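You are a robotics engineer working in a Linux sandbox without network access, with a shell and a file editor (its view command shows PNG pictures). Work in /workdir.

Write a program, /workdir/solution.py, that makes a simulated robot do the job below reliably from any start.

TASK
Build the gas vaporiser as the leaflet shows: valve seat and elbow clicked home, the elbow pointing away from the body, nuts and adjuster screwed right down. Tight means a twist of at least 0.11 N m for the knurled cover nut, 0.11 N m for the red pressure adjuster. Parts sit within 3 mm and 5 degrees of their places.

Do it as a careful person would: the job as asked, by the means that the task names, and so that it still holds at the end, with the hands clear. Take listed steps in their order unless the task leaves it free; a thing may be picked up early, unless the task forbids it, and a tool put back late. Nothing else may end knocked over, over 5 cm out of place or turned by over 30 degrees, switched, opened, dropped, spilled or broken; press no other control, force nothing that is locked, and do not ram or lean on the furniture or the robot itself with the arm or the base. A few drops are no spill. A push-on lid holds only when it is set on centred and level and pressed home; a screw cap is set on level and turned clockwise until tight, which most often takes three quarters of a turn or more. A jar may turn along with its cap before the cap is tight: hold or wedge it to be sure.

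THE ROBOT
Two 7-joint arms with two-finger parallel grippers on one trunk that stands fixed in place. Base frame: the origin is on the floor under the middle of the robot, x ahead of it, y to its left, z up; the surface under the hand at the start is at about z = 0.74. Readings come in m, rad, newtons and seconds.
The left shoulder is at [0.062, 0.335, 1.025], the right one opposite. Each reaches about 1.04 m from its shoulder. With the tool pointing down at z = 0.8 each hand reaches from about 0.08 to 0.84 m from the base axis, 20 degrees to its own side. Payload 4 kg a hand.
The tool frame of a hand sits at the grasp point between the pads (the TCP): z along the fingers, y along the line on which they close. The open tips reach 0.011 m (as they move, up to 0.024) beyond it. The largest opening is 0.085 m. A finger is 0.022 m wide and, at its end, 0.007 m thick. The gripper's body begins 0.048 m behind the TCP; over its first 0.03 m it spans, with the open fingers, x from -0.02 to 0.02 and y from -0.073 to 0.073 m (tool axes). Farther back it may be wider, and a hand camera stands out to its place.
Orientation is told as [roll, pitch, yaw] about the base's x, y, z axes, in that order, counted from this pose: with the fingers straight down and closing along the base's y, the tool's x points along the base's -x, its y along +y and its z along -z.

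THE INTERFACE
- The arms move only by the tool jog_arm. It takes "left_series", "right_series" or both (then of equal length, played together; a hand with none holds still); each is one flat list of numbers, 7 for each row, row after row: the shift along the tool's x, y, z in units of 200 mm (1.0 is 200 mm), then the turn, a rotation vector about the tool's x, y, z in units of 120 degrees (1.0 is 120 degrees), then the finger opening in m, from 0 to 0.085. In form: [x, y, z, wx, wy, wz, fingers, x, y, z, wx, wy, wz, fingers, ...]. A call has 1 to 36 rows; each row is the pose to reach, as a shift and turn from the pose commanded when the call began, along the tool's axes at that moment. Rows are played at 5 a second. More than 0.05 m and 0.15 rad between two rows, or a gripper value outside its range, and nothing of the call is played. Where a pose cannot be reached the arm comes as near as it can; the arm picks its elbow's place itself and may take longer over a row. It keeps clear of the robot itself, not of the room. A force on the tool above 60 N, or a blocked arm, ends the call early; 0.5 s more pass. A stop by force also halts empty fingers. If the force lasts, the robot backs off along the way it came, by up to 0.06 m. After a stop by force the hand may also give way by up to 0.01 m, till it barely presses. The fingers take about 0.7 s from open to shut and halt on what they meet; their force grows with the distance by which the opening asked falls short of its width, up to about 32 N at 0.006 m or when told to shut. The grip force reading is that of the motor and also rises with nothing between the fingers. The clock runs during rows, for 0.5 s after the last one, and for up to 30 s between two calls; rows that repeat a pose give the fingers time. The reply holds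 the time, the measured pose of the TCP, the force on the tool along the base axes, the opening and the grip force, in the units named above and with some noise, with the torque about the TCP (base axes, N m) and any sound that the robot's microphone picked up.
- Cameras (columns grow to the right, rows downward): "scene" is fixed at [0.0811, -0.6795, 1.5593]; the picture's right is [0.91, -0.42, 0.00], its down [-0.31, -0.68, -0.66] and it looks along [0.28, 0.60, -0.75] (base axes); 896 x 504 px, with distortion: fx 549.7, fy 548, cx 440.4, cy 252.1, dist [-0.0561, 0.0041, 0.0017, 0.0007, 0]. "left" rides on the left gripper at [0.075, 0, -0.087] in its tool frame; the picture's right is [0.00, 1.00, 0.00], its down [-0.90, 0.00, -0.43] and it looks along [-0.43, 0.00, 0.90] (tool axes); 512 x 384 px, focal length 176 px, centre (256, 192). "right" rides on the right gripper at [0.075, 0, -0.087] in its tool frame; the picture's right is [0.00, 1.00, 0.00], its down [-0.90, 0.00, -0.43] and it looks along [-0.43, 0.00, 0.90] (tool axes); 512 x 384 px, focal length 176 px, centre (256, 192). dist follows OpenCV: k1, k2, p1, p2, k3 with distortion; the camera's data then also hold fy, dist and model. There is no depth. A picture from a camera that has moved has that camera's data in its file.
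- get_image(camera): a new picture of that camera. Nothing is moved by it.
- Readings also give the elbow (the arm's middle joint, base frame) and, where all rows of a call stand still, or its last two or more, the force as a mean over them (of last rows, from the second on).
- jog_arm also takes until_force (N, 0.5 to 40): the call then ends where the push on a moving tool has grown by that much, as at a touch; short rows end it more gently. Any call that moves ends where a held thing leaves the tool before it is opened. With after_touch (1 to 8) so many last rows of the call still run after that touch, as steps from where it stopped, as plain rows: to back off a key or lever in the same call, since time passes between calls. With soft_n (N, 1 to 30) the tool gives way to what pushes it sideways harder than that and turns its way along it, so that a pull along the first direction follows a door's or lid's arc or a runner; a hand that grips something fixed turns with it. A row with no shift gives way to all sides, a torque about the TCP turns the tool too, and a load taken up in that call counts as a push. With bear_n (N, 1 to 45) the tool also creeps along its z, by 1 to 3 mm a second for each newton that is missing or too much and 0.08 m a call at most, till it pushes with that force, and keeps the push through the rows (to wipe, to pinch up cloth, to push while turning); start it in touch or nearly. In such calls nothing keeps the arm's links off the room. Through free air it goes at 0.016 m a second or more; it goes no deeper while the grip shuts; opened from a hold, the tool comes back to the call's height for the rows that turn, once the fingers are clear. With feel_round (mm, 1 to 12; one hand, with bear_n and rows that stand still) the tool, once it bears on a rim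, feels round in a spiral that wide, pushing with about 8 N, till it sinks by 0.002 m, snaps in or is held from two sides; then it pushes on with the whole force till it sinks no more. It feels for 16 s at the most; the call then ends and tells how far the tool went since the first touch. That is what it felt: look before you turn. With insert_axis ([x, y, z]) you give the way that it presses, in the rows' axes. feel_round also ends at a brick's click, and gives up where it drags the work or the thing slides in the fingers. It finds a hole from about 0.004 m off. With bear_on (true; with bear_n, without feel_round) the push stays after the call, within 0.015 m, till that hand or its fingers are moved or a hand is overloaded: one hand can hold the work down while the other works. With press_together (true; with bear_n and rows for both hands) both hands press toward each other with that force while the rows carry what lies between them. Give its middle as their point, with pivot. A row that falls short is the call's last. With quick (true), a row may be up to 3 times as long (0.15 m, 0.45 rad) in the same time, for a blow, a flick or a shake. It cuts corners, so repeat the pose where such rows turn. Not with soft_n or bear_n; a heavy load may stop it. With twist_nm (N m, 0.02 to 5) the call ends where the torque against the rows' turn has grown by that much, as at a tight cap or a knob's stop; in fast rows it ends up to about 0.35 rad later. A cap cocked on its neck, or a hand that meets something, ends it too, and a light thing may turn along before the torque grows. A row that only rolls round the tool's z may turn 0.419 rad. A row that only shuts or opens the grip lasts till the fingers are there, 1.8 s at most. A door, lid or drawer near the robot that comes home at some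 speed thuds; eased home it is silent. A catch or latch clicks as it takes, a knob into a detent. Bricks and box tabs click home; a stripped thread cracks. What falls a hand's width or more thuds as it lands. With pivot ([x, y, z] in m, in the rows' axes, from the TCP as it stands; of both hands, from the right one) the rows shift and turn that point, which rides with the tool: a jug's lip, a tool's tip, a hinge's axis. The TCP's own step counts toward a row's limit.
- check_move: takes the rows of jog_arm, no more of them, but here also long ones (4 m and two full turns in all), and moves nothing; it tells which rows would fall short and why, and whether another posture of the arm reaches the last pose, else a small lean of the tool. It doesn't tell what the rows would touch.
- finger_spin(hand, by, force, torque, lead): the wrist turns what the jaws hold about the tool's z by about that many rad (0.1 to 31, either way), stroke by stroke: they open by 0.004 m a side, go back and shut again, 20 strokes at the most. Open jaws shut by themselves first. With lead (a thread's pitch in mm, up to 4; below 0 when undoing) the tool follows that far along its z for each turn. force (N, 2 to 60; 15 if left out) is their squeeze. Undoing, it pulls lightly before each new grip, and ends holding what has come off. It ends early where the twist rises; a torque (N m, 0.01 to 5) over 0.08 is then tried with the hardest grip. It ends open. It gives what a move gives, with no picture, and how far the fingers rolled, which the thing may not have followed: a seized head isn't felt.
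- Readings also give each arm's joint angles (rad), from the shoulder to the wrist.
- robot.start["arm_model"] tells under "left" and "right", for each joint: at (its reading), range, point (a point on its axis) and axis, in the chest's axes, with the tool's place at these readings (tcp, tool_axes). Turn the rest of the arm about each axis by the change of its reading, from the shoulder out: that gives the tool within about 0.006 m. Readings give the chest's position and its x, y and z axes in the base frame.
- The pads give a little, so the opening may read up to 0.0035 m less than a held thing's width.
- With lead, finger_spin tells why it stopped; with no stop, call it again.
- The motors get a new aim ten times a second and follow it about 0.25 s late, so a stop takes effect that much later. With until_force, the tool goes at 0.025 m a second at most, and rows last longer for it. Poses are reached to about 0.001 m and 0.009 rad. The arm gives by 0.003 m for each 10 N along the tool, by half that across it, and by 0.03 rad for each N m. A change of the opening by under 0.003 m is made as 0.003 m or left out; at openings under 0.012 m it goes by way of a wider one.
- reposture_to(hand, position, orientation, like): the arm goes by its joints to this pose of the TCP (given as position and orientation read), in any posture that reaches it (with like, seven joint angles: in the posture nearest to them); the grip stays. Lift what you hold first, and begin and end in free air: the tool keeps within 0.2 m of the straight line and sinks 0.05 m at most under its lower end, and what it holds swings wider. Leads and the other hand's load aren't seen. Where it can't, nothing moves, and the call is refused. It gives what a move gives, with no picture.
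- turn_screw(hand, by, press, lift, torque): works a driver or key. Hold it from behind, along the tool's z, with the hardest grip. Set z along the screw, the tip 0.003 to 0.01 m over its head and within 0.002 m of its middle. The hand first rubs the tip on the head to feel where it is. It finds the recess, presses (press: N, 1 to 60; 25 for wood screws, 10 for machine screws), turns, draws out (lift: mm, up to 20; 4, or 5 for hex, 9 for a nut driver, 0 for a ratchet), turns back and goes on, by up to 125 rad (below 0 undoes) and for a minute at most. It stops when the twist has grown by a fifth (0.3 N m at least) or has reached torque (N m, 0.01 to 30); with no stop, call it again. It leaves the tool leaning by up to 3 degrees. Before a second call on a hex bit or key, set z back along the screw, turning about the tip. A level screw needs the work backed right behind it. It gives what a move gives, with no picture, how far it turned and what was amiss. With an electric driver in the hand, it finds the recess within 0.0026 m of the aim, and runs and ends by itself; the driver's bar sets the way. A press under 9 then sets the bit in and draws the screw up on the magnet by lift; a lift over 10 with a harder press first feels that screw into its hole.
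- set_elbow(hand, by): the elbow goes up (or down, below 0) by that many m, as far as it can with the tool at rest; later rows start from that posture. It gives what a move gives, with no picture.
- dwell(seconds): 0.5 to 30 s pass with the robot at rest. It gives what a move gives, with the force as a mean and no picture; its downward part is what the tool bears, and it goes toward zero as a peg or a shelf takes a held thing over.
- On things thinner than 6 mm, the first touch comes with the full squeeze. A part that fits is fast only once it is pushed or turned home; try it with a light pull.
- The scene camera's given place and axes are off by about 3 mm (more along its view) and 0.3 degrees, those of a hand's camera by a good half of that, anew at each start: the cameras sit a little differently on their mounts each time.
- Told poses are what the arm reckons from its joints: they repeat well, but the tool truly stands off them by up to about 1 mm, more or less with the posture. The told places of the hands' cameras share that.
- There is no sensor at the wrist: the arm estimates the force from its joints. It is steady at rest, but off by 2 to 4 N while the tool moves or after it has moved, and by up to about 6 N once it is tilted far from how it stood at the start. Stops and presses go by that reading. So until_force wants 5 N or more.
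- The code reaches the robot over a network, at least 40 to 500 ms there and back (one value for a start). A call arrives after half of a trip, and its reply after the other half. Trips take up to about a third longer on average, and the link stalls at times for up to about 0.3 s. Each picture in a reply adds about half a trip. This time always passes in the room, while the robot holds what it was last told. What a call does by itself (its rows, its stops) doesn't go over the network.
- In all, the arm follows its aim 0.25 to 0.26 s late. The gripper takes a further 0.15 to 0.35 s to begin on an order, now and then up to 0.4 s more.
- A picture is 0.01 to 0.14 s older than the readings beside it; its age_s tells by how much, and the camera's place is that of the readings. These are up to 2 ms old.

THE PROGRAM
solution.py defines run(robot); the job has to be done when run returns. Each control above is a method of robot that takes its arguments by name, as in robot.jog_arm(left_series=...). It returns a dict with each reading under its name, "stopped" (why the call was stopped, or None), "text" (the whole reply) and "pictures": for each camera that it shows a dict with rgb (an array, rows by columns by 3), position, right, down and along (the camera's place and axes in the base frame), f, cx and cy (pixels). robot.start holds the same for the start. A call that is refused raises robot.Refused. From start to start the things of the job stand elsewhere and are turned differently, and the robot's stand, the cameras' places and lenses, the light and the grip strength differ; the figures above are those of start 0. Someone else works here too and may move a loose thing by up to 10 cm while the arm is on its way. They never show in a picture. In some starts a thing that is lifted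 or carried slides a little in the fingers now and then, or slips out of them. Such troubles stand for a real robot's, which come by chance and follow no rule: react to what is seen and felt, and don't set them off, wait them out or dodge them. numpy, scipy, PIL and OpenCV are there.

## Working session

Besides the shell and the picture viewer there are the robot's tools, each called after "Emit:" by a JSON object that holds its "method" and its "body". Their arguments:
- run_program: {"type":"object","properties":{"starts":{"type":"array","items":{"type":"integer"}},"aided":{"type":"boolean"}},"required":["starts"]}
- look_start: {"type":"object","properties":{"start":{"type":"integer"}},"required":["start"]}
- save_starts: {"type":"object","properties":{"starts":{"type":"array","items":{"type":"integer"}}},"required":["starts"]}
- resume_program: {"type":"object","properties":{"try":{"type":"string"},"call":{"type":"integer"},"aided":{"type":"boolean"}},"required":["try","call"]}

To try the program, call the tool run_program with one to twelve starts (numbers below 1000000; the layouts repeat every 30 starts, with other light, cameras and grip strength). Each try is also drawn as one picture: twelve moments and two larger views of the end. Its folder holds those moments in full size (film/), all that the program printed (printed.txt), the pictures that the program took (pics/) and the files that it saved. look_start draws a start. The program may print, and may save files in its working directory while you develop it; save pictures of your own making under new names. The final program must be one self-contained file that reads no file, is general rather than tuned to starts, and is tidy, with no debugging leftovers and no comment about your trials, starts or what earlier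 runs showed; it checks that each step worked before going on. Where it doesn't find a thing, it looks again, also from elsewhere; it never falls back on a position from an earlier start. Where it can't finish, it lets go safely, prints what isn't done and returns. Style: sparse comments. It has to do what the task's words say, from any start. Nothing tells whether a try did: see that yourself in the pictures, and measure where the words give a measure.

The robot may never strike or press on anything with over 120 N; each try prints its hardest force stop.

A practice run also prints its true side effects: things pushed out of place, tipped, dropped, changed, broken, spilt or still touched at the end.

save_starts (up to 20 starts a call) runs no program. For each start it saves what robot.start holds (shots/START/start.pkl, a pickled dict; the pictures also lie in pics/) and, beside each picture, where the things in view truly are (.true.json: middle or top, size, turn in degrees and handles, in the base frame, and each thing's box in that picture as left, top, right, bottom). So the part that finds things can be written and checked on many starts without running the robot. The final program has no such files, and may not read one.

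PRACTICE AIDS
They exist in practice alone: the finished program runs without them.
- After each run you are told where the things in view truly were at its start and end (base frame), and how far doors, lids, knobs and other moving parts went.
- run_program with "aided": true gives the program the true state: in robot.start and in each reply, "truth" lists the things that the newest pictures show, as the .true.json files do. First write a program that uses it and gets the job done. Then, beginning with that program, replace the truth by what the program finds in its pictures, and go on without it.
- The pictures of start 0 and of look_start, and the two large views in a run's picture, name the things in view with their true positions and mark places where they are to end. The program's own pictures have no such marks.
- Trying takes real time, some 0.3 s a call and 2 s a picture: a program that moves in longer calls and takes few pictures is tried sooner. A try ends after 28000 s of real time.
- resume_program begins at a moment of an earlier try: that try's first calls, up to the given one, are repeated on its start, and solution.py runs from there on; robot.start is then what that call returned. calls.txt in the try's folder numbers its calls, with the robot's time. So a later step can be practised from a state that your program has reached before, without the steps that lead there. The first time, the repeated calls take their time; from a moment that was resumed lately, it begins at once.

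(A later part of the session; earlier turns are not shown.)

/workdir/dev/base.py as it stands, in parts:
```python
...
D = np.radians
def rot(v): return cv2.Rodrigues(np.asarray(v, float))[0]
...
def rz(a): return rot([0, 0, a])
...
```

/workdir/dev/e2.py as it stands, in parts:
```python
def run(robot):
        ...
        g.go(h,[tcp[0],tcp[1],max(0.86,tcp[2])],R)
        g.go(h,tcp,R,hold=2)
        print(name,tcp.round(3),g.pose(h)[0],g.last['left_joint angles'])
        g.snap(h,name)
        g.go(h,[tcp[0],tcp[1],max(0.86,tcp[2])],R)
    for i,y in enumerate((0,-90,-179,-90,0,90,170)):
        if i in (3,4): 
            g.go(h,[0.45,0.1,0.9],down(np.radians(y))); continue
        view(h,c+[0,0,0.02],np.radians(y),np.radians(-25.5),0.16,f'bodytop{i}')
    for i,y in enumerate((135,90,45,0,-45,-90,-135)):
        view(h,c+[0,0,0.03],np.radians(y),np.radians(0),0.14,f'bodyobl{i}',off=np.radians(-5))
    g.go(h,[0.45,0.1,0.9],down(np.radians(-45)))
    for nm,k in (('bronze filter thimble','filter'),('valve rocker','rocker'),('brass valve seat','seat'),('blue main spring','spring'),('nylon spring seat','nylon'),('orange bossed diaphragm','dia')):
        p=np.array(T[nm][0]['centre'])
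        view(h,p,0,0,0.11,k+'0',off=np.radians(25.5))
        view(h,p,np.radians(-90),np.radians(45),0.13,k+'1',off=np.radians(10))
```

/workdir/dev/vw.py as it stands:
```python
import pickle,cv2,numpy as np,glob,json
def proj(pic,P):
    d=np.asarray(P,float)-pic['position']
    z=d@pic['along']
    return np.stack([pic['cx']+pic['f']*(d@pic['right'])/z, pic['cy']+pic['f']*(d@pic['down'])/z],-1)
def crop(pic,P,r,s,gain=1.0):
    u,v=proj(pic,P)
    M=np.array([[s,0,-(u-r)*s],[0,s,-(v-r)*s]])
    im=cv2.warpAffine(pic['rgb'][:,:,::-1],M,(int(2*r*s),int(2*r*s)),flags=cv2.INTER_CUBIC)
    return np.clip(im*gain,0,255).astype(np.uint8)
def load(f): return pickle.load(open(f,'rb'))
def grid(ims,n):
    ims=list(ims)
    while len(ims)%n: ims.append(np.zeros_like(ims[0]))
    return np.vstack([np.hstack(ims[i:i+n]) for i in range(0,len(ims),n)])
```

View /workdir/v/a.png

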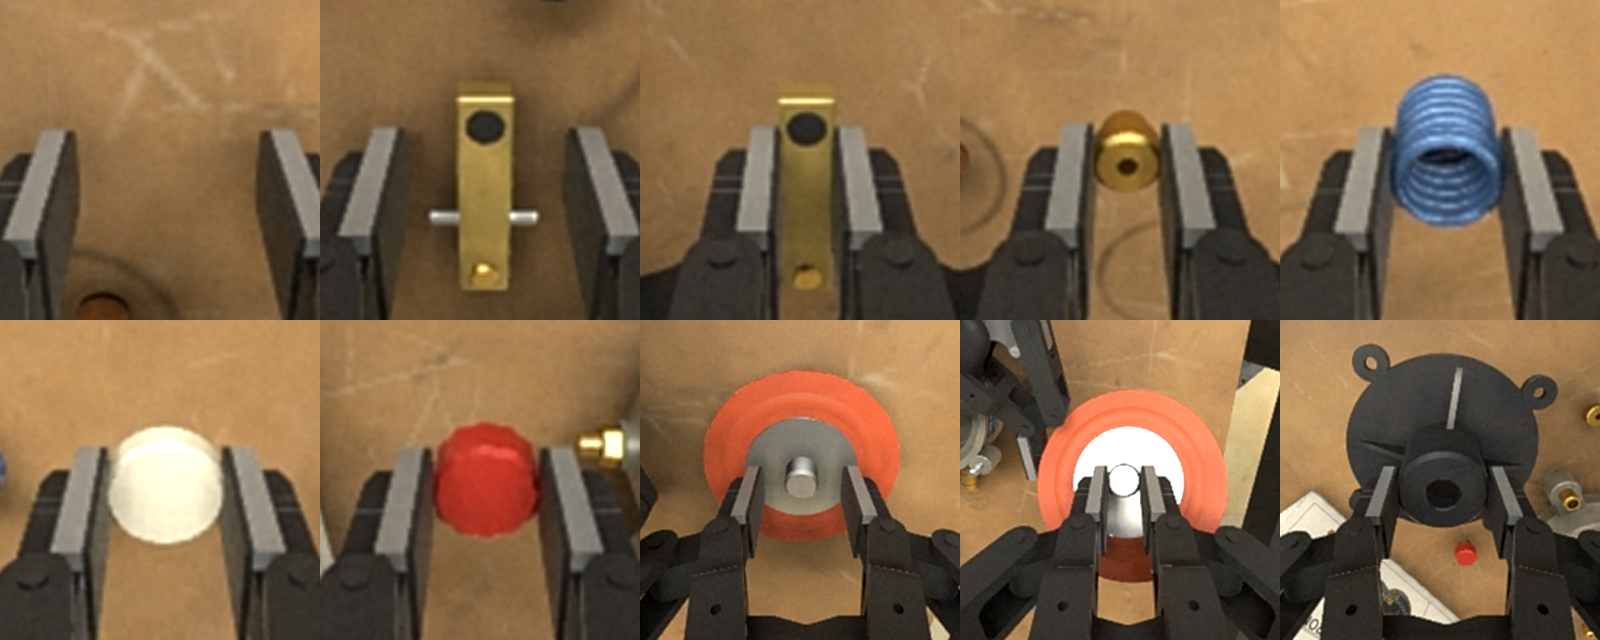

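```bash
cd /workdir; python3 - <<'E'
import sys; sys.path.insert(0,'dev')
from vw import *
from base import rz,D
pics=[load(f'runs/004_start3/{n}.pkl')['pic'] for n in ('bodytop0','bodytop5','bodyobl1','bodyobl3')]
def ray(i,x,y):
    pic=pics[i]; u0,v0=proj(pic,[0.514,0.04,0.77])
    u=u0-120+(x-792*(i%2))/3.3; v=v0-120+(y-792*(i//2))/3.3
    d=pic['along']+pic['right']*(u-256)/pic['f']+pic['down']*(v-192)/pic['f']
    return pic['position'],d/np.linalg.norm(d)
def tri(L):
    A=np.zeros((3,3));b=np.zeros(3);rs=[]
    for i,xy in enumerate(L):
        if xy is None: continue
        o,d=ray(i,*xy); M=np.eye(3)-np.outer(d,d); A+=M;b+=M@o; rs.append((M,o))
    X=np.linalg.solve(A,b)
    return X,[round(np.linalg.norm(M@(X-o))*1e3,1) for M,o in rs]
F=dict(seat=[(506,351),(1233,501),(440,1256),(1309,1116)],filt=[(360,447),(1137,353),(336,1121),(1150,1209)],spig=[(81,332),(1251,68),None,(823,1146)],
studA=[(208,114),(1476,197),(762,1043),(917,940)],studB=[(636,131),None,(642,1431),(1518,961)],studC=[None,(1038,184),(208,1022),(993,1366)],
p1=[(385,302),(1281,374),(499,1184),(1171,1112)],p2=[(433,304),(1280,425),(494,1218),(1228,1113)],p3=[(382,381),(1204,373),(410,1182),(1169,1191)],p4=[(430,383),(1201,423),(410,1217),(1223,1193)])
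for k,L in F.items():
    X,r=tri(L); print(k,X.round(4),r,((rz(D(92))@(X-[0.5063,0.0465,0.74]))*1e3).round(1))
E
```

```text
seat [0.5014 0.0707 0.755 ] [np.float64(0.9), np.float64(0.9), np.float64(0.3), np.float64(0.2)] [-24.   -5.7  15. ]
filt [0.5289 0.0287 0.756 ] [np.float64(0.8), np.float64(1.2), np.float64(0.3), np.float64(0.5)] [17.  23.2 16. ]
spig [ 0.4982 -0.0392  0.7787] [np.float64(0.9), np.float64(1.0), np.float64(0.0)] [85.9 -5.1 38.7]
studA [ 0.4526 -0.0016  0.7964] [np.float64(1.1), np.float64(0.8), np.float64(0.7), np.float64(0.7)] [ 49.9 -52.   56.4]
studB [0.4559 0.0929 0.7957] [np.float64(0.3), np.float64(1.1), np.float64(1.1)] [-44.6 -52.   55.7]
studC [ 0.5459 -0.0051  0.7949] [np.float64(0.7), np.float64(0.9), np.float64(0.8)] [50.2 41.3 54.9]
p1 [0.4907 0.0361 0.7763] [np.float64(1.4), np.float64(1.4), np.float64(0.5), np.float64(0.8)] [ 11.  -15.2  36.3]
p2 [0.491  0.0482 0.7735] [np.float64(1.5), np.float64(0.8), np.float64(1.8), np.float64(1.8)] [ -1.2 -15.4  33.5]
p3 [0.5104 0.0354 0.7764] [np.float64(1.2), np.float64(1.2), np.float64(0.6), np.float64(0.6)] [10.9  4.5 36.4]
p4 [0.5111 0.0475 0.7741] [np.float64(1.4), np.float64(0.7), np.float64(1.7), np.float64(1.8)] [-1.2  4.8 34.1]
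```

```bash
cd /workdir; cat > dev/geo.py <<'E'
import sys; sys.path.insert(0,'dev')
from vw import *
from base import *
from scipy.optimize import least_squares
from scipy.ndimage import map_coordinates
def tip(w): return 0.011+np.sqrt(0.0575**2-(0.037-(0.085-w)/2)**2)-0.044
class V:
    def __init__(s,d,h):
        p=d['pic']; s.pic=p; s.o=np.array(p['position']); s.A=Rot.from_matrix(np.array([p['right'],p['down'],p['along']]).T).as_matrix()
        s.f=p['f']; s.im=cv2.GaussianBlur(p['rgb'].astype(np.float32),(0,0),0.6); s.w=d.get('w',{h:0.085})[h]
        s.tp,s.tR=d['pose'][h]
    def cam(s,c): return s.o+s.A@c[:3], s.A@rot(c[3:6])
    def proj(s,P,c):
        o,A=s.cam(c); q=(P-o)@A
        return q[:,:2]/q[:,2:]*s.f+[256,192]
    def free(s,P):
        uv=s.proj(P,np.zeros(6)); u=np.abs(uv[:,0]-256); v=uv[:,1]
        return (u<250)&(v>5)&(v<275)&~((v>200)&(u>55))
    def edges(s,uv,n,k):
        t=np.arange(-k-1,k+1.01,0.5)
        xy=(uv[:,None]+n[:,None]*t[None,:,None]-0.5).astype(np.float32)
        pr=cv2.remap(s.im,xy[...,0],xy[...,1],cv2.INTER_CUBIC)
        g=np.linalg.norm(pr[:,2:]-pr[:,:-2],axis=2); t=t[1:-1]
        pk=(g[:,1:-1]>=g[:,2:])&(g[:,1:-1]>g[:,:-2])
        sc=pk*g[:,1:-1]*np.exp(-0.5*(t[1:-1]/k)**2)
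        i=sc.argmax(1)+1; r=np.arange(len(i))
        a,b,c=g[r,i-1],g[r,i],g[r,i+1]
        off=t[i]+0.5*0.5*(a-c)/np.minimum(a-2*b+c,-1e-6)
        return off,np.where(sc.max(1)>0,b,0)
def circ(x,y,z,r,n,a0=0,a1=2*np.pi):
    a=a0+(np.arange(n)+0.5)/n*(a1-a0)
    return np.c_[x+r*np.cos(a),y+r*np.sin(a),np.full(n,z)],np.c_[-np.sin(a),np.cos(a),0*a]
if __name__=='__main__':
    names=[f'bodytop{i}' for i in (0,1,5,6)]+[f'bodyobl{i}' for i in range(7)]
    vs=[V(load(f'runs/004_start3/{n}.pkl'),'left') for n in names]
    G=dict(X=501.,Y=43.9,yaw=-92,c0=0,c1=0,c2=0,c3=0,c4=0,c5=0,ro=59.5,zo=40,ri=53.4,zi=40,rl=46,zl=36,sx=-27,sy=0,sz=15,sro=11,sri=6.6,fx=14,fy=28,fz=16,fro=12.2,fri=8.7,b=47,bz=36,br=9,sb=47,tz=57,tr=2.6,px=83,pz=39,pro=7.5,pri=4.6,lz=22,lr=13.5)
    K=list(G)
    def model(x):
        g=dict(zip(K,x)); C=[circ(0,0,g['zo'],g['ro'],90),circ(0,0,g['zi'],g['ri'],90),circ(0,0,g['zl'],g['rl'],90),circ(g['sx'],g['sy'],g['sz'],g['sro'],24),circ(g['sx'],g['sy'],g['sz'],g['sri'],24),circ(g['fx'],g['fy'],g['fz'],g['fro'],24),circ(g['fx'],g['fy'],g['fz'],g['fri'],24),circ(g['px'],0,g['pz'],g['pro'],24),circ(g['px'],0,g['pz'],g['pri'],24),circ(g['px'],0,g['lz'],g['lr'],16,-1.7,1.7)]
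        for k in range(4):
            a=D(45+90*k); u=np.sqrt(2)*np.array([np.cos(a),np.sin(a)])
            C+=[circ(*(u*g['b']),g['bz'],g['br'],16,a-2,a+2),circ(*(u*g['sb']),g['tz'],g['tr'],8)]
        P=np.vstack([c[0] for c in C])*1e-3; T=np.vstack([c[1] for c in C]); Z=rz(D(g['yaw']))
        return P@Z.T+[g['X']*1e-3,g['Y']*1e-3,0.74],T@Z.T,np.r_[x[3:6]*1e-3,D(x[6:9])],np.concatenate([[i]*len(c[0]) for i,c in enumerate(C)])
    x=np.array(list(G.values()),float); x0=x.copy()
    for it,k in enumerate((4,4,3,3,2,2,1.5,1.5,1.5)):
        P,T,c,ids=model(x); obs=[]
        for v in vs:
            uv=v.proj(P,c); t=v.proj(P+T*1e-4,c)-uv; n=np.c_[t[:,1],-t[:,0]]/np.linalg.norm(t,axis=1)[:,None]
            off,st=v.edges(uv,n,k); ok=v.free(P)&(st>6)
            obs.append((ok,(uv+n*off[:,None])[ok],n[ok]))
        def res(x):
            P,T,c,_=model(x)
            return np.concatenate([((v.proj(P[ok],c)-q)*n).sum(1) for v,(ok,q,n) in zip(vs,obs)]+[x[3:6]/2*0.5,x[6:9]/0.2*0.5,(x-x0)*(0.02 if it>1 else np.r_[[0.02]*9,[5]*(len(x)-9)])])
        r=least_squares(res,x,loss='cauchy',f_scale=k/5); x=r.x
    print({k:round(float(a),2) for k,a in zip(K,x)}); print(np.median(abs(r.fun)))
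    P,T,c,ids=model(x)
    I=np.concatenate([ids[o[0]] for o in obs]); 
    for i in range(ids.max()+1): print(i,(I==i).sum(),np.median(abs(r.fun[:len(I)][I==i])).round(2),end=' | ')
    ims=[]
    for v in (vs[0],vs[7]):
        u0=proj(v.pic,[0.514,0.04,0.77]); im=crop(v.pic,[0.514,0.04,0.77],120,3.3,1.3)
        for q in (v.proj(P,c)-0.5-u0+120)*3.3: cv2.circle(im,tuple(np.round(q).astype(int)),1,(0,0,255),-1)
        ims.append(im)
    cv2.imwrite('v/a.png',grid(ims,2))
E
time python3 dev/geo.py
```

```text
{'X': 501.58, 'Y': 43.95, 'yaw': -92.16, 'c0': -0.72, 'c1': 0.14, 'c2': 0.81, 'c3': -0.08, 'c4': -0.11, 'c5': 0.26, 'ro': 58.35, 'zo': 45.13, 'ri': 53.19, 'zi': 43.72, 'rl': 45.99, 'zl': 40.03, 'sx': -26.14, 'sy': 0.04, 'sz': 18.25, 'sro': 10.78, 'sri': 6.69, 'fx': 14.15, 'fy': 28.27, 'fz': 18.23, 'fro': 11.92, 'fri': 8.7, 'b': 46.21, 'bz': 44.8, 'br': 8.92, 'sb': 46.25, 'tz': 58.26, 'tr': 2.06, 'px': 82.42, 'pz': 39.05, 'pro': 5.09, 'pri': 5.09, 'lz': 25.35, 'lr': 14.24}
0.25794570121813154
0 731 0.19 | 1 820 0.37 | 2 863 0.18 | 3 262 0.28 | 4 264 0.31 | 5 255 0.2 | 6 262 0.25 | 7 232 0.36 | 8 232 0.34 | 9 138 0.26 | 10 131 0.18 | 11 53 0.25 | 12 106 0.3 | 13 36 0.38 | 14 99 0.39 | 15 48 0.36 | 16 89 0.42 | 17 40 0.23 | 
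real	0m6.110s
user	0m10.261s
sys	0m0.254s
```

View /workdir/v/a.png

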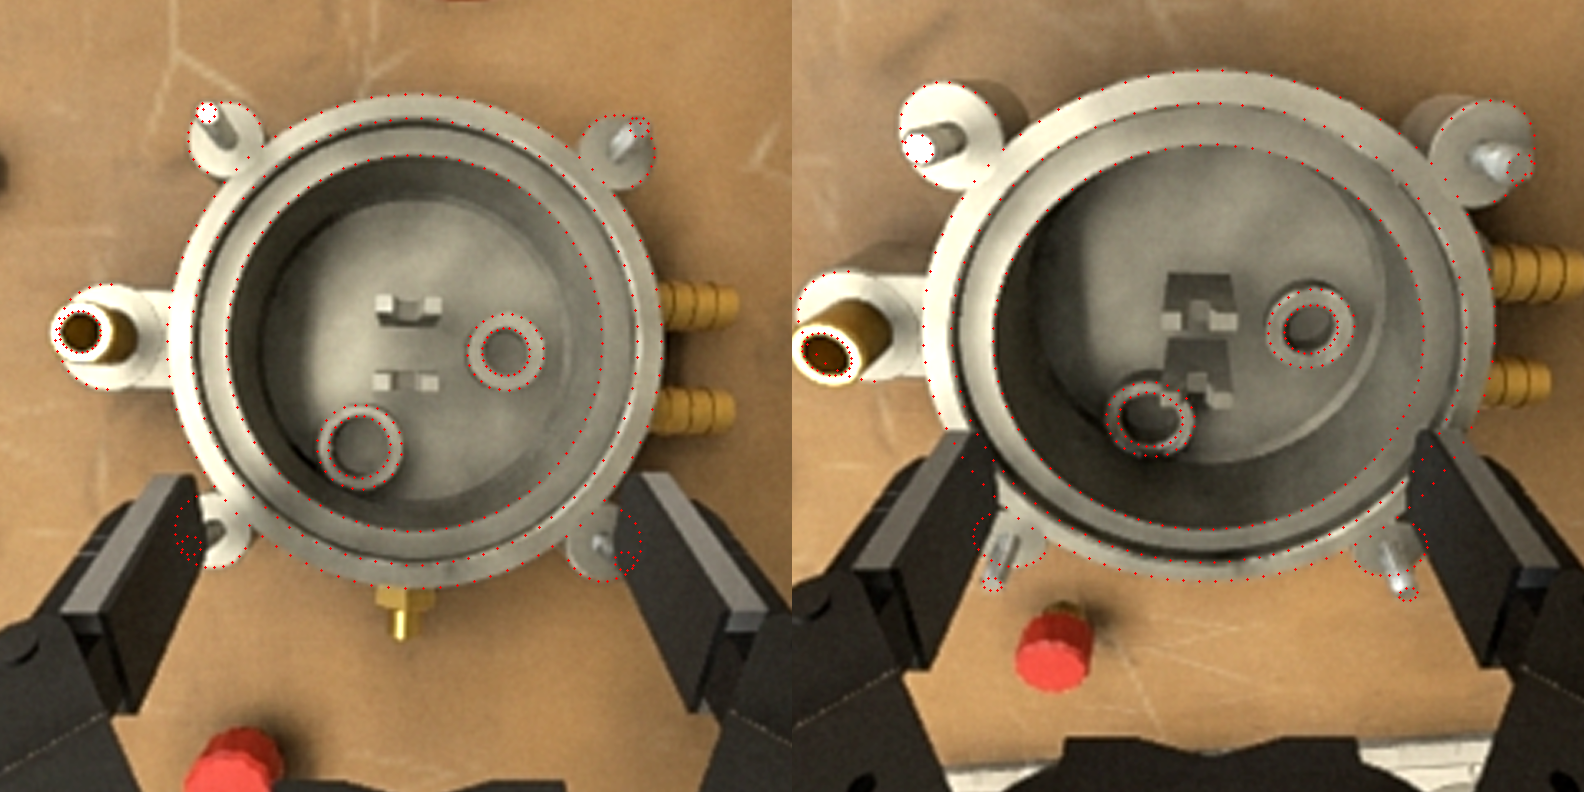

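```bash
cd /workdir; mkdir -p src; cat > src/a_core.py <<'E'
"""Builds the gas vaporiser in the order of its leaflet."""
import cv2
import numpy as np
from scipy import ndimage
from scipy.spatial.transform import Rotation

MM = 1e-3
TABLE = 0.74
EX, EY, EZ = np.eye(3)
TOOL_DOWN = np.diag([-1.0, 1.0, -1.0])
CAMERA_AT = np.array([0.075, 0.0, -0.087])
rad = np.radians
norm = np.linalg.norm


class Failed(Exception):
    pass


def rot(v):
    return cv2.Rodrigues(np.asarray(v, float))[0]


def rotvec(R):
    return Rotation.from_matrix(R).as_rotvec()


def rz(a):
    return rot([0.0, 0.0, a])


def wrap(a):
    return (a + np.pi) % (2 * np.pi) - np.pi


def unit(v):
    return v / norm(v)


def heading(v):
    return np.arctan2(v[1], v[0])


def flat(a):
    return np.array([np.cos(a), np.sin(a), 0.0])


def at_height(p, z):
    return np.array([p[0], p[1], z])


def down(yaw, pitch=0.0):
    return rz(yaw) @ rot([0.0, -pitch, 0.0]) @ TOOL_DOWN


def yaw_of(R):
    return heading(R[:, 1]) - np.pi / 2


def tip_reach(width):
    """How far the finger tips stand beyond the TCP at this opening."""
    return np.sqrt(0.0575 ** 2 - (width / 2 - 0.0055) ** 2) - 0.0334


class Pose:
    def __init__(self, p, R=None):
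        self.p = np.array(p, float)
        self.R = np.eye(3) if R is None else np.array(R, float)

    def __matmul__(self, other):
        if isinstance(other, Pose):
            return Pose(self.p + self.R @ other.p, self.R @ other.R)
        return np.asarray(other, float) @ self.R.T + self.p

    def inv(self):
        return Pose(-self.R.T @ self.p, self.R.T)

    def shifted(self, d):
        return Pose(self.p + d, self.R)

    @property
    def yaw(self):
        return heading(self.R[:, 0])
E
cat > src/b_view.py <<'E'


# ---------------------------------------------------------------- pictures and model fitting

class View:
    """A hand camera's picture, with the tool's pose and opening at that moment."""

    def __init__(self, picture, tool, width, mount):
        self.rgb = picture['rgb']
        self.f = picture['f']
        self.centre = np.array([picture['cx'], picture['cy']]) - 0.5
        axes = np.array([picture['right'], picture['down'], picture['along']]).T
        self.told = Pose(picture['position'], Rotation.from_matrix(axes).as_matrix())
        self.tool, self.width, self.mount = tool, width, mount
        self.image = cv2.GaussianBlur(self.rgb.astype(np.float32), (0, 0), 0.6)
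        self.level = float(np.median(self.image[:200].mean(2)))
        self.held = None

    @property
    def camera(self):
        return self.told @ Pose(self.mount[:3], rot(self.mount[3:]))

    def project(self, P):
        q = self.camera.inv() @ P
        return q[..., :2] / np.maximum(q[..., 2:], 1e-3) * self.f + self.centre

    def sample(self, uv, image=None, mode=cv2.INTER_LINEAR):
        uv = np.asarray(uv, np.float32)
        image = self.image if image is None else image
        if uv.ndim == 2:
            return self.sample(uv[None], image, mode)[0]
        return cv2.remap(image, uv[..., 0], uv[..., 1], mode, borderMode=cv2.BORDER_REPLICATE)

    def sees(self, P):
        """Which points lie in the picture and are not behind the gripper or what it holds."""
        uv = self.project(P)
        ok = np.all((uv > 4) & (uv < np.array(self.rgb.shape[1::-1]) - 5), axis=-1)
        ray = self.tool.inv() @ P - CAMERA_AT
        tip, half = tip_reach(self.width), self.width / 2
        for x in (0.013, 0.0, -0.012):
            t = (x - CAMERA_AT[0]) / np.minimum(ray[..., 0], -1e-6)
            y, rise = np.abs(t * ray[..., 1]), tip + 0.002 - (CAMERA_AT[2] + t * ray[..., 2])
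            finger = (y > half - 0.001) & (y < half + 0.011 + 1.1 * rise)
            ok &= ~((t < 1) & (rise > 0) & (finger | (rise > tip + 0.03)))
        if self.held is not None:
            centre, radius, z0, z1 = self.held
            for z in np.linspace(z0, z1, 5):
                t = (z - CAMERA_AT[2]) / np.maximum(ray[..., 2], 1e-6)
                ok &= norm(CAMERA_AT[:2] + t[..., None] * ray[..., :2] - centre, axis=-1) > radius
        return ok

    def outline(self, shape, pose):
        """Visible edge points of a posed shape: in the room, in the picture, and their normals."""
        P, T = shape(pose.inv() @ self.camera.p)
        P, T = pose @ P, T @ pose.R.T
        ok = self.sees(P)
        P, T = P[ok], T[ok]
        uv = self.project(P)
        t = self.project(P + 1e-4 * T) - uv
        return P, uv, np.c_[t[:, 1], -t[:, 0]] / np.maximum(norm(t, axis=1), 1e-9)[:, None]

    def edges(self, uv, n, reach):
        """Offset along each normal to the likeliest edge, and that edge's contrast."""
        t = np.arange(-reach - 1, reach + 1.01, 0.5)
        profile = self.sample(uv[:, None] + n[:, None] * t[:, None], mode=cv2.INTER_CUBIC)
        g = norm(profile[:, 2:] - profile[:, :-2], axis=2) / self.level
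        peaks = (g[:, 1:-1] >= g[:, 2:]) & (g[:, 1:-1] > g[:, :-2])
        score = peaks * np.sqrt(g[:, 1:-1]) * np.exp(-0.5 * (t[2:-2] / reach) ** 2)
        i, k = score.argmax(1) + 1, np.arange(len(uv))
        a, b, c = g[k, i - 1], g[k, i], g[k, i + 1]
        return t[i + 1] + 0.25 * (a - c) / np.minimum(a - 2 * b + c, -1e-6), b * (score.max(1) > 0)

    def edge_score(self, uv, n):
        """Mean contrast across the given edge points (last but one axis), less that along them."""
        def step(d):
            return norm(self.sample(uv + 0.8 * d) - self.sample(uv - 0.8 * d), axis=-1) / self.level
        across, along = step(n), step(n[..., ::-1] * [1, -1])
        return (np.tanh(across / 0.25) - np.tanh(along / 0.25)).mean(-1)


def fit(views, shape, pose, sigma, reaches=(3, 3, 2, 1.5, 1.5), mount_sigma=None):
    """Moves a pose till the shape's edges lie on those of the pictures.

    sigma holds the prior spread of the shift and the turn along the pose's own axes (0: fixed).
    With mount_sigma the camera's place on the hand is refined too.
    Returns the pose and the share of edge points that found an edge."""
    spread = np.r_[sigma, np.zeros(6) if mount_sigma is None else mount_sigma]
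    free = spread > 0
    start, moved, share = pose, np.zeros(12), 0.0
    moved[6:] = views[0].mount
    for reach in reaches:
        rows, offsets, strong = [], [], []
        for view in views:
            P, uv, n = view.outline(shape, pose)
            if len(P) < 4:
                continue
            offset, contrast = view.edges(uv, n, reach)
            camera = view.camera
            q = camera.inv() @ P
            gq = np.c_[n, -(n * q[:, :2]).sum(1) / q[:, 2]] * view.f / q[:, 2:]
            g = gq @ camera.R.T @ start.R
            rows.append(np.c_[g, np.cross((P - pose.p) @ start.R, g), -gq, -np.cross(q, gq)])
            offsets.append(offset)
            strong.append(np.clip(contrast / 0.04 - 1, 0, 1))
        if not rows:
            return pose, 0.0
        J, r, strong = np.vstack(rows)[:, free], np.concatenate(offsets), np.concatenate(strong)
        prior = (0.6 / spread[free]) ** 2
        step = np.zeros(free.sum())
        for scale in reach * np.array([1, 0.5, 0.3, 0.25, 0.25]):
            w = strong / (1 + ((r - J @ step) / scale) ** 2)
            step = np.linalg.solve(J.T @ (J * w[:, None]) + np.diag(prior), J.T @ (w * r) - prior * moved[free])
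        moved[free] += step
        pose = start @ Pose(moved[:3], rot(moved[3:6]))
        views[0].mount[:] = moved[6:]
        share = float(np.mean((strong > 0.5) & (np.abs(r - J @ step) < 0.75)))
    return pose, share


def search(view, shape, pose, radius, turns=(0.0,)):
    """The best match of the shape among level shifts within the radius and the given turns."""
    pitch = 0.8 * norm(pose.p - view.camera.p) / view.f
    k = np.arange(-int(radius / pitch), int(radius / pitch) + 1) * pitch
    shifts = np.array([(x, y, 0) for x in k for y in k if np.hypot(x, y) <= radius])
    best, best_score = pose, -1.0
    for turn in turns:
        turned = Pose(pose.p, rz(turn) @ pose.R)
        P, uv, n = view.outline(shape, turned)
        if len(P) < 8:
            continue
        scores = view.edge_score(view.project(P + shifts[:, None]), n)
        if scores.max() > best_score:
            best, best_score = turned.shifted(shifts[scores.argmax()]), float(scores.max())
    return best, best_score


# Edge pieces, in mm; a shape is a function from the eye's place to points and tangents.

def ring(x, y, z, r, a0=0.0, a1=2 * np.pi, gap=2.0):
    n = max(6, int(r * (a1 - a0) / gap))
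    a = a0 + (np.arange(n) + 0.5) / n * (a1 - a0)
    return np.c_[x + r * np.cos(a), y + r * np.sin(a), np.full(n, z)], np.c_[-np.sin(a), np.cos(a), 0 * a]


def line(a, b, gap=2.0):
    a, b = np.array(a, float), np.array(b, float)
    n = max(2, int(norm(b - a) / gap))
    return a + (np.arange(n)[:, None] + 0.5) / n * (b - a), np.tile(unit(b - a), (n, 1))


def wall(eye, x, y, z0, z1, r, foot=True):
    """The outline of an upright cylinder below its top: both flanks and the near foot."""
    d = eye[:2] / MM - (x, y)
    if norm(d) < r + 15:
        return []
    a, half = heading(d), np.arccos(r / norm(d))
    ends = [np.array([x, y, 0]) + r * flat(a + s * half) for s in (-1, 1)]
    return [line(e + z0 * EZ, e + z1 * EZ) for e in ends] + [ring(x, y, z0, r, a - half, a + half)] * foot


def join(pieces):
    return np.vstack([p for p, _ in pieces]) * MM, np.vstack([t for _, t in pieces])
E
cat > dev/off.py <<'E'
import sys,glob,pickle,json,re
sys.path.insert(0,'/workdir/dev')
for f in sorted(glob.glob('/workdir/src/[a-y]_*.py')): exec(open(f).read(),globals())
def pk(f,h,mount=None):
    d=pickle.load(open(f,'rb'))
    return View(d['pic'],Pose(*d['pose'][h]),d.get('w',{h:0.085})[h],np.zeros(6) if mount is None else mount)
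def draw(view,shape,pose,r=50,size=400,gain=1.2,centre=None):
    s=size/2/r; u,v=view.project(pose.p if centre is None else centre)
    M=np.array([[s,0,-(u-r)*s],[0,s,-(v-r)*s]])
    im=np.clip(cv2.warpAffine(view.rgb[:,:,::-1],M,(size,size),flags=cv2.INTER_CUBIC)*gain,0,255).astype(np.uint8)
    if shape:
        for q in (view.outline(shape,pose)[1]-[u-r,v-r])*s: cv2.circle(im,tuple(np.round(q*16).astype(int)),16,(255,0,255),-1,cv2.LINE_AA,4)
    return im
def grid(ims,n):
    ims=list(ims)
    while len(ims)%n: ims.append(np.zeros_like(ims[0]))
    return np.vstack([np.hstack(ims[i:i+n]) for i in range(0,len(ims),n)])
def tune(views,make,G,pose,sigma,ks=(3,2,2,1.5,1.5),fixed=()):
    from scipy.optimize import least_squares
    K=[k for k in G if k not in fixed]; x=np.array([G[k] for k in K],float); x0=x.copy()
    poses=pose if isinstance(pose,list) else [pose]*len(views)
    y=np.zeros(6); sg=np.array(sigma,float)
    def sh(x): return make({**G,**dict(zip(K,x))})
    for k in ks:
        obs=[]
        for v,p0 in zip(views,poses):
            p=p0@Pose(y[:3]*sg[:3],rot(y[3:]*sg[3:])); eye=p.inv()@v.camera.p
            P0,T=sh(x)(eye); P=p@P0; ok=v.sees(P); uv=v.project(P); t=v.project(P+1e-4*T@p.R.T)-uv; n=np.c_[t[:,1],-t[:,0]]/norm(t,axis=1)[:,None]
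            off,c=v.edges(uv,n,k); ok&=c>0.05
            Jx=[]
            for i in range(len(x)):
                for e in (1e-3,-1e-3):
                    P1=sh(x+e*np.eye(len(x))[i])(eye)[0]
                    if len(P1)==len(P0): break
                Jx.append((P1-P0)/e)
            obs.append((v,p0,P0[ok],np.array(Jx)[:,ok],(uv+n*off[:,None])[ok],n[ok]))
        def res(z):
            return np.concatenate([((v.project(p0@Pose(z[:3]*sg[:3],rot(z[3:6]*sg[3:]))@(P0+np.tensordot(z[6:]-x,J,1)))-q)*n).sum(1) for v,p0,P0,J,q,n in obs]+[z[:6]*0.3,(z[6:]-x0)*0.2])
        r=least_squares(res,np.r_[y,x],loss='cauchy',f_scale=k/4); y,x=r.x[:6],r.x[6:]
    print({k:round(float(a),2) for k,a in zip(K,x)},'res',np.median(abs(r.fun)).round(2),(y*sg*1e3).round(1))
    return sh(x),[p0@Pose(y[:3]*sg[:3],rot(y[3:]*sg[3:])) for p0 in poses]
E
cat > dev/t1.py <<'E'
from off import *
m=np.r_[np.array([-0.72,0.14,0.81])*MM,rad([-0.08,-0.11,0.26])]
ims=[]
def L(k): return [pk(f'runs/004_start3/{k}{i}.pkl','left',m) for i in (0,1)]
def Rr(k): return [pk(f'runs/005_start3/{k}{i}.pkl','right') for i in (0,1,2)]
S=[3e-3,3e-3,1e-3,0,0,0]
def go(vs,make,G,p,r,sig=S,yaw=0,fixed=()):
    p=Pose([p[0],p[1],0.74],rz(rad(yaw)))
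    p,sc=search(vs[0],make(G),p,0.005)
    sh,ps=tune(vs,make,G,p,sig,fixed=fixed)
    for v,p in list(zip(vs,ps))[:2]: ims.append(draw(v,sh,p,r,320,centre=p.p+[0,0,0.012]))
go(L('filter'),lambda g:lambda e:join([ring(0,0,g['h'],g['r'])]+wall(e,0,0,g['z0'],g['h'],g['r1'])),dict(h=23,r=8,z0=0,r1=8),[0.609,0.237],30,fixed=['h'])
go(L('seat'),lambda g:lambda e:join([ring(0,0,g['h'],g['r']),ring(0,0,g['h'],g['ri'])]+wall(e,0,0,g['z0'],g['h'],g['r1'])),dict(h=16,r=7.6,ri=2.3,z0=7,r1=8),[0.547,0.228],30,fixed=['h'])
go(L('spring'),lambda g:lambda e:join([ring(0,0,g['h'],g['r']),ring(0,0,g['h'],g['ri'])]+wall(e,0,0,g['z0'],g['h'],g['r1'])),dict(h=28,r=13,ri=9,z0=2,r1=13),[0.44,0.311],40,fixed=['h'])
go(L('nylon'),lambda g:lambda e:join([ring(0,0,g['h'],g['r'])]+wall(e,0,0,g['z0'],g['h'],g['r1'])),dict(h=13,r=13.5,z0=6,r1=13.5),[0.355,0.239],35,fixed=['h'])
go(L('dia'),lambda g:lambda e:join([ring(0,0,g['h'],g['r']),ring(0,0,g['pz'],g['pr']),ring(0,0,g['oz'],g['o'])]+wall(e,0,0,g['pz'],g['h'],g['r1'])),dict(h=17,r=7.5,pz=4,pr=28,oz=2,o=52,r1=8.5),[0.342,0.06],110,fixed=['h'])
def rocker(g):
    def f(e):
        a,b,w,h=g['a'],g['b'],g['w'],g['h']
        return join([line((a,-w,h),(b,-w,h)),line((a,w,h),(b,w,h)),line((a,-w,h),(a,w,h)),line((b,-w,h),(b,w,h)),ring(g['px'],0,h,g['pr']),ring(g['nx'],0,h+1,g['nr'])]+[line((g['pin']+s*g['rp'],t*7,g['pz']),(g['pin']+s*g['rp'],t*13,g['pz'])) for s in (-1,1) for t in (-1,1)])
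    return f
go(L('rocker'),rocker,dict(a=-27.5,b=27.5,w=6,h=10,px=-21,pr=4.3,nx=22,nr=3,pin=9,rp=1.6,pz=5),[0.659,0.358],60,[3e-3,3e-3,1e-3,0,0,0.1],72,fixed=['h','a'])
go(Rr('nut'),lambda g:lambda e:join([ring(0,0,g['h'],g['r']),ring(0,0,g['h'],g['ri'])]+wall(e,0,0,g['z0'],g['h'],g['r1'])),dict(h=13,r=10,ri=3,z0=3,r1=10),[0.348,-0.141],30,[3e-3,3e-3,3e-3,0,0,0],fixed=['h'])
def cover(g):
    def f(e):
        P=[ring(0,0,g['h'],g['r']),ring(0,0,g['h'],g['ri'])]+wall(e,0,0,25,g['h'],g['r1'],False)
        for k in range(4):
            a=rad(45+90*k); c=flat(a)*g['b']*2**.5
            P+=[ring(0,0,g['oz'],g['o'],a+0.17,a+1.4),ring(c[0],c[1],g['ez'],g['er'],a-2,a+2),ring(c[0],c[1],g['ez'],g['eh'])]
        return join(P)
    return f
go(Rr('cover'),cover,dict(h=49,r=21,ri=7.5,r1=22,b=46,o=58,oz=6,ez=6,er=9,eh=3.5),[0.565,-0.167],110,[3e-3,3e-3,3e-3,0,0,0.1],140,fixed=['h'])
cv2.imwrite('v/a.png',grid(ims,4))
E
cd /workdir && PYTHONPATH=dev python3 dev/t1.py
```

```text
Traceback (most recent call last):
  File "/workdir/dev/t1.py", line 1, in <module>
    from off import *
  File "/workdir/dev/off.py", line 3, in <module>
    for f in sorted(glob.glob('/workdir/src/[a-y]_*.py')): exec(open(f).read(),globals())
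                                                           ~~~~^^^^^^^^^^^^^^^^^^^^^^^^^^
  File "<string>", line 2, in <module>
ModuleNotFoundError: No module named 'cv2'
```

View /workdir/v/a.png

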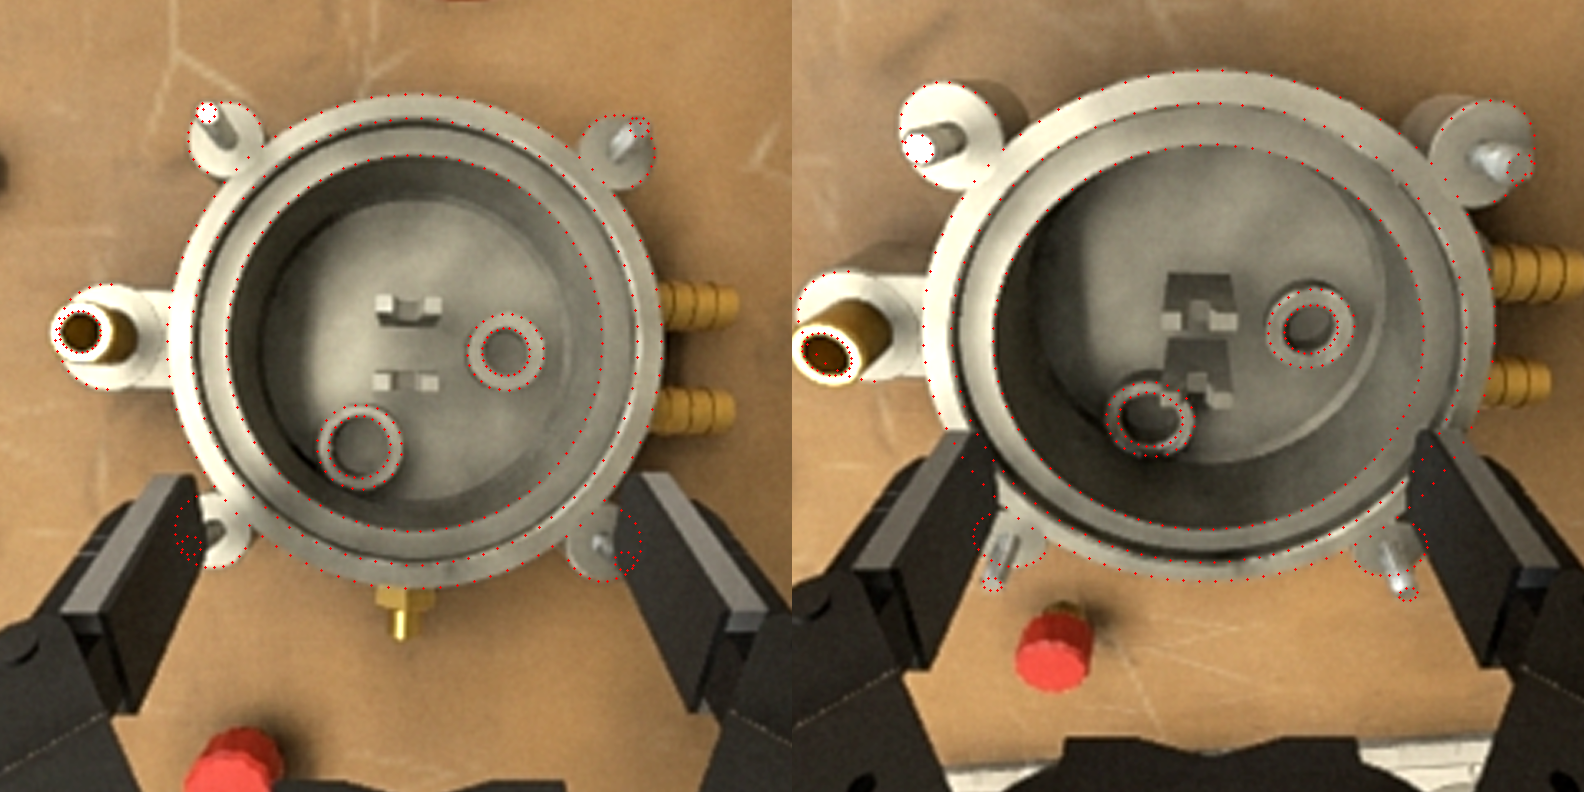

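```bash
cd /workdir && python3 dev/t1.py
```

```text
{'r': 7.9, 'z0': -0.66, 'r1': 7.56} res 0.16 [ 0.1 -0.   2.  -0.   0.   0. ]
{'r': 6.94, 'ri': 2.15, 'z0': 3.48, 'r1': 7.31} res 0.28 [ 0.4  0.1  0.8  0.  -0.  -0. ]
{'r': 11.85, 'ri': 9.89, 'z0': -1.19, 'r1': 12.42} res 0.22 [0.3 0.1 1.6 0.  0.  0. ]
{'r': 13.7, 'z0': 4.62, 'r1': 12.92} res 0.28 [ 0.4  1.1  0.5 -0.   0.   0. ]
{'r': 7.08, 'pz': 2.96, 'pr': 29.86, 'oz': 1.81, 'o': 52.04, 'r1': 8.31} res 0.3 [ 0.1 -0.1  1.3 -0.   0.  -0. ]
{'b': 27.46, 'w': 5.83, 'px': -20.62, 'pr': 4.38, 'nx': 22.26, 'nr': 3.35, 'pin': 8.72, 'rp': 1.06, 'pz': 4.29} res 0.13 [-0.1 -0.   0.  -0.   0.  -7.6]
{'r': 9.21, 'ri': 2.95, 'z0': 3.58, 'r1': 9.86} res 0.2 [-0.1  0.1 -0.5  0.  -0.   0. ]
{'r': 19.87, 'ri': 7.53, 'r1': 21.66, 'b': 45.78, 'o': 57.41, 'oz': 9.05, 'ez': 9.06, 'er': 9.28, 'eh': 3.05} res 0.21 [-0.1 -0.2 -0.8  0.   0.   8.2]
```

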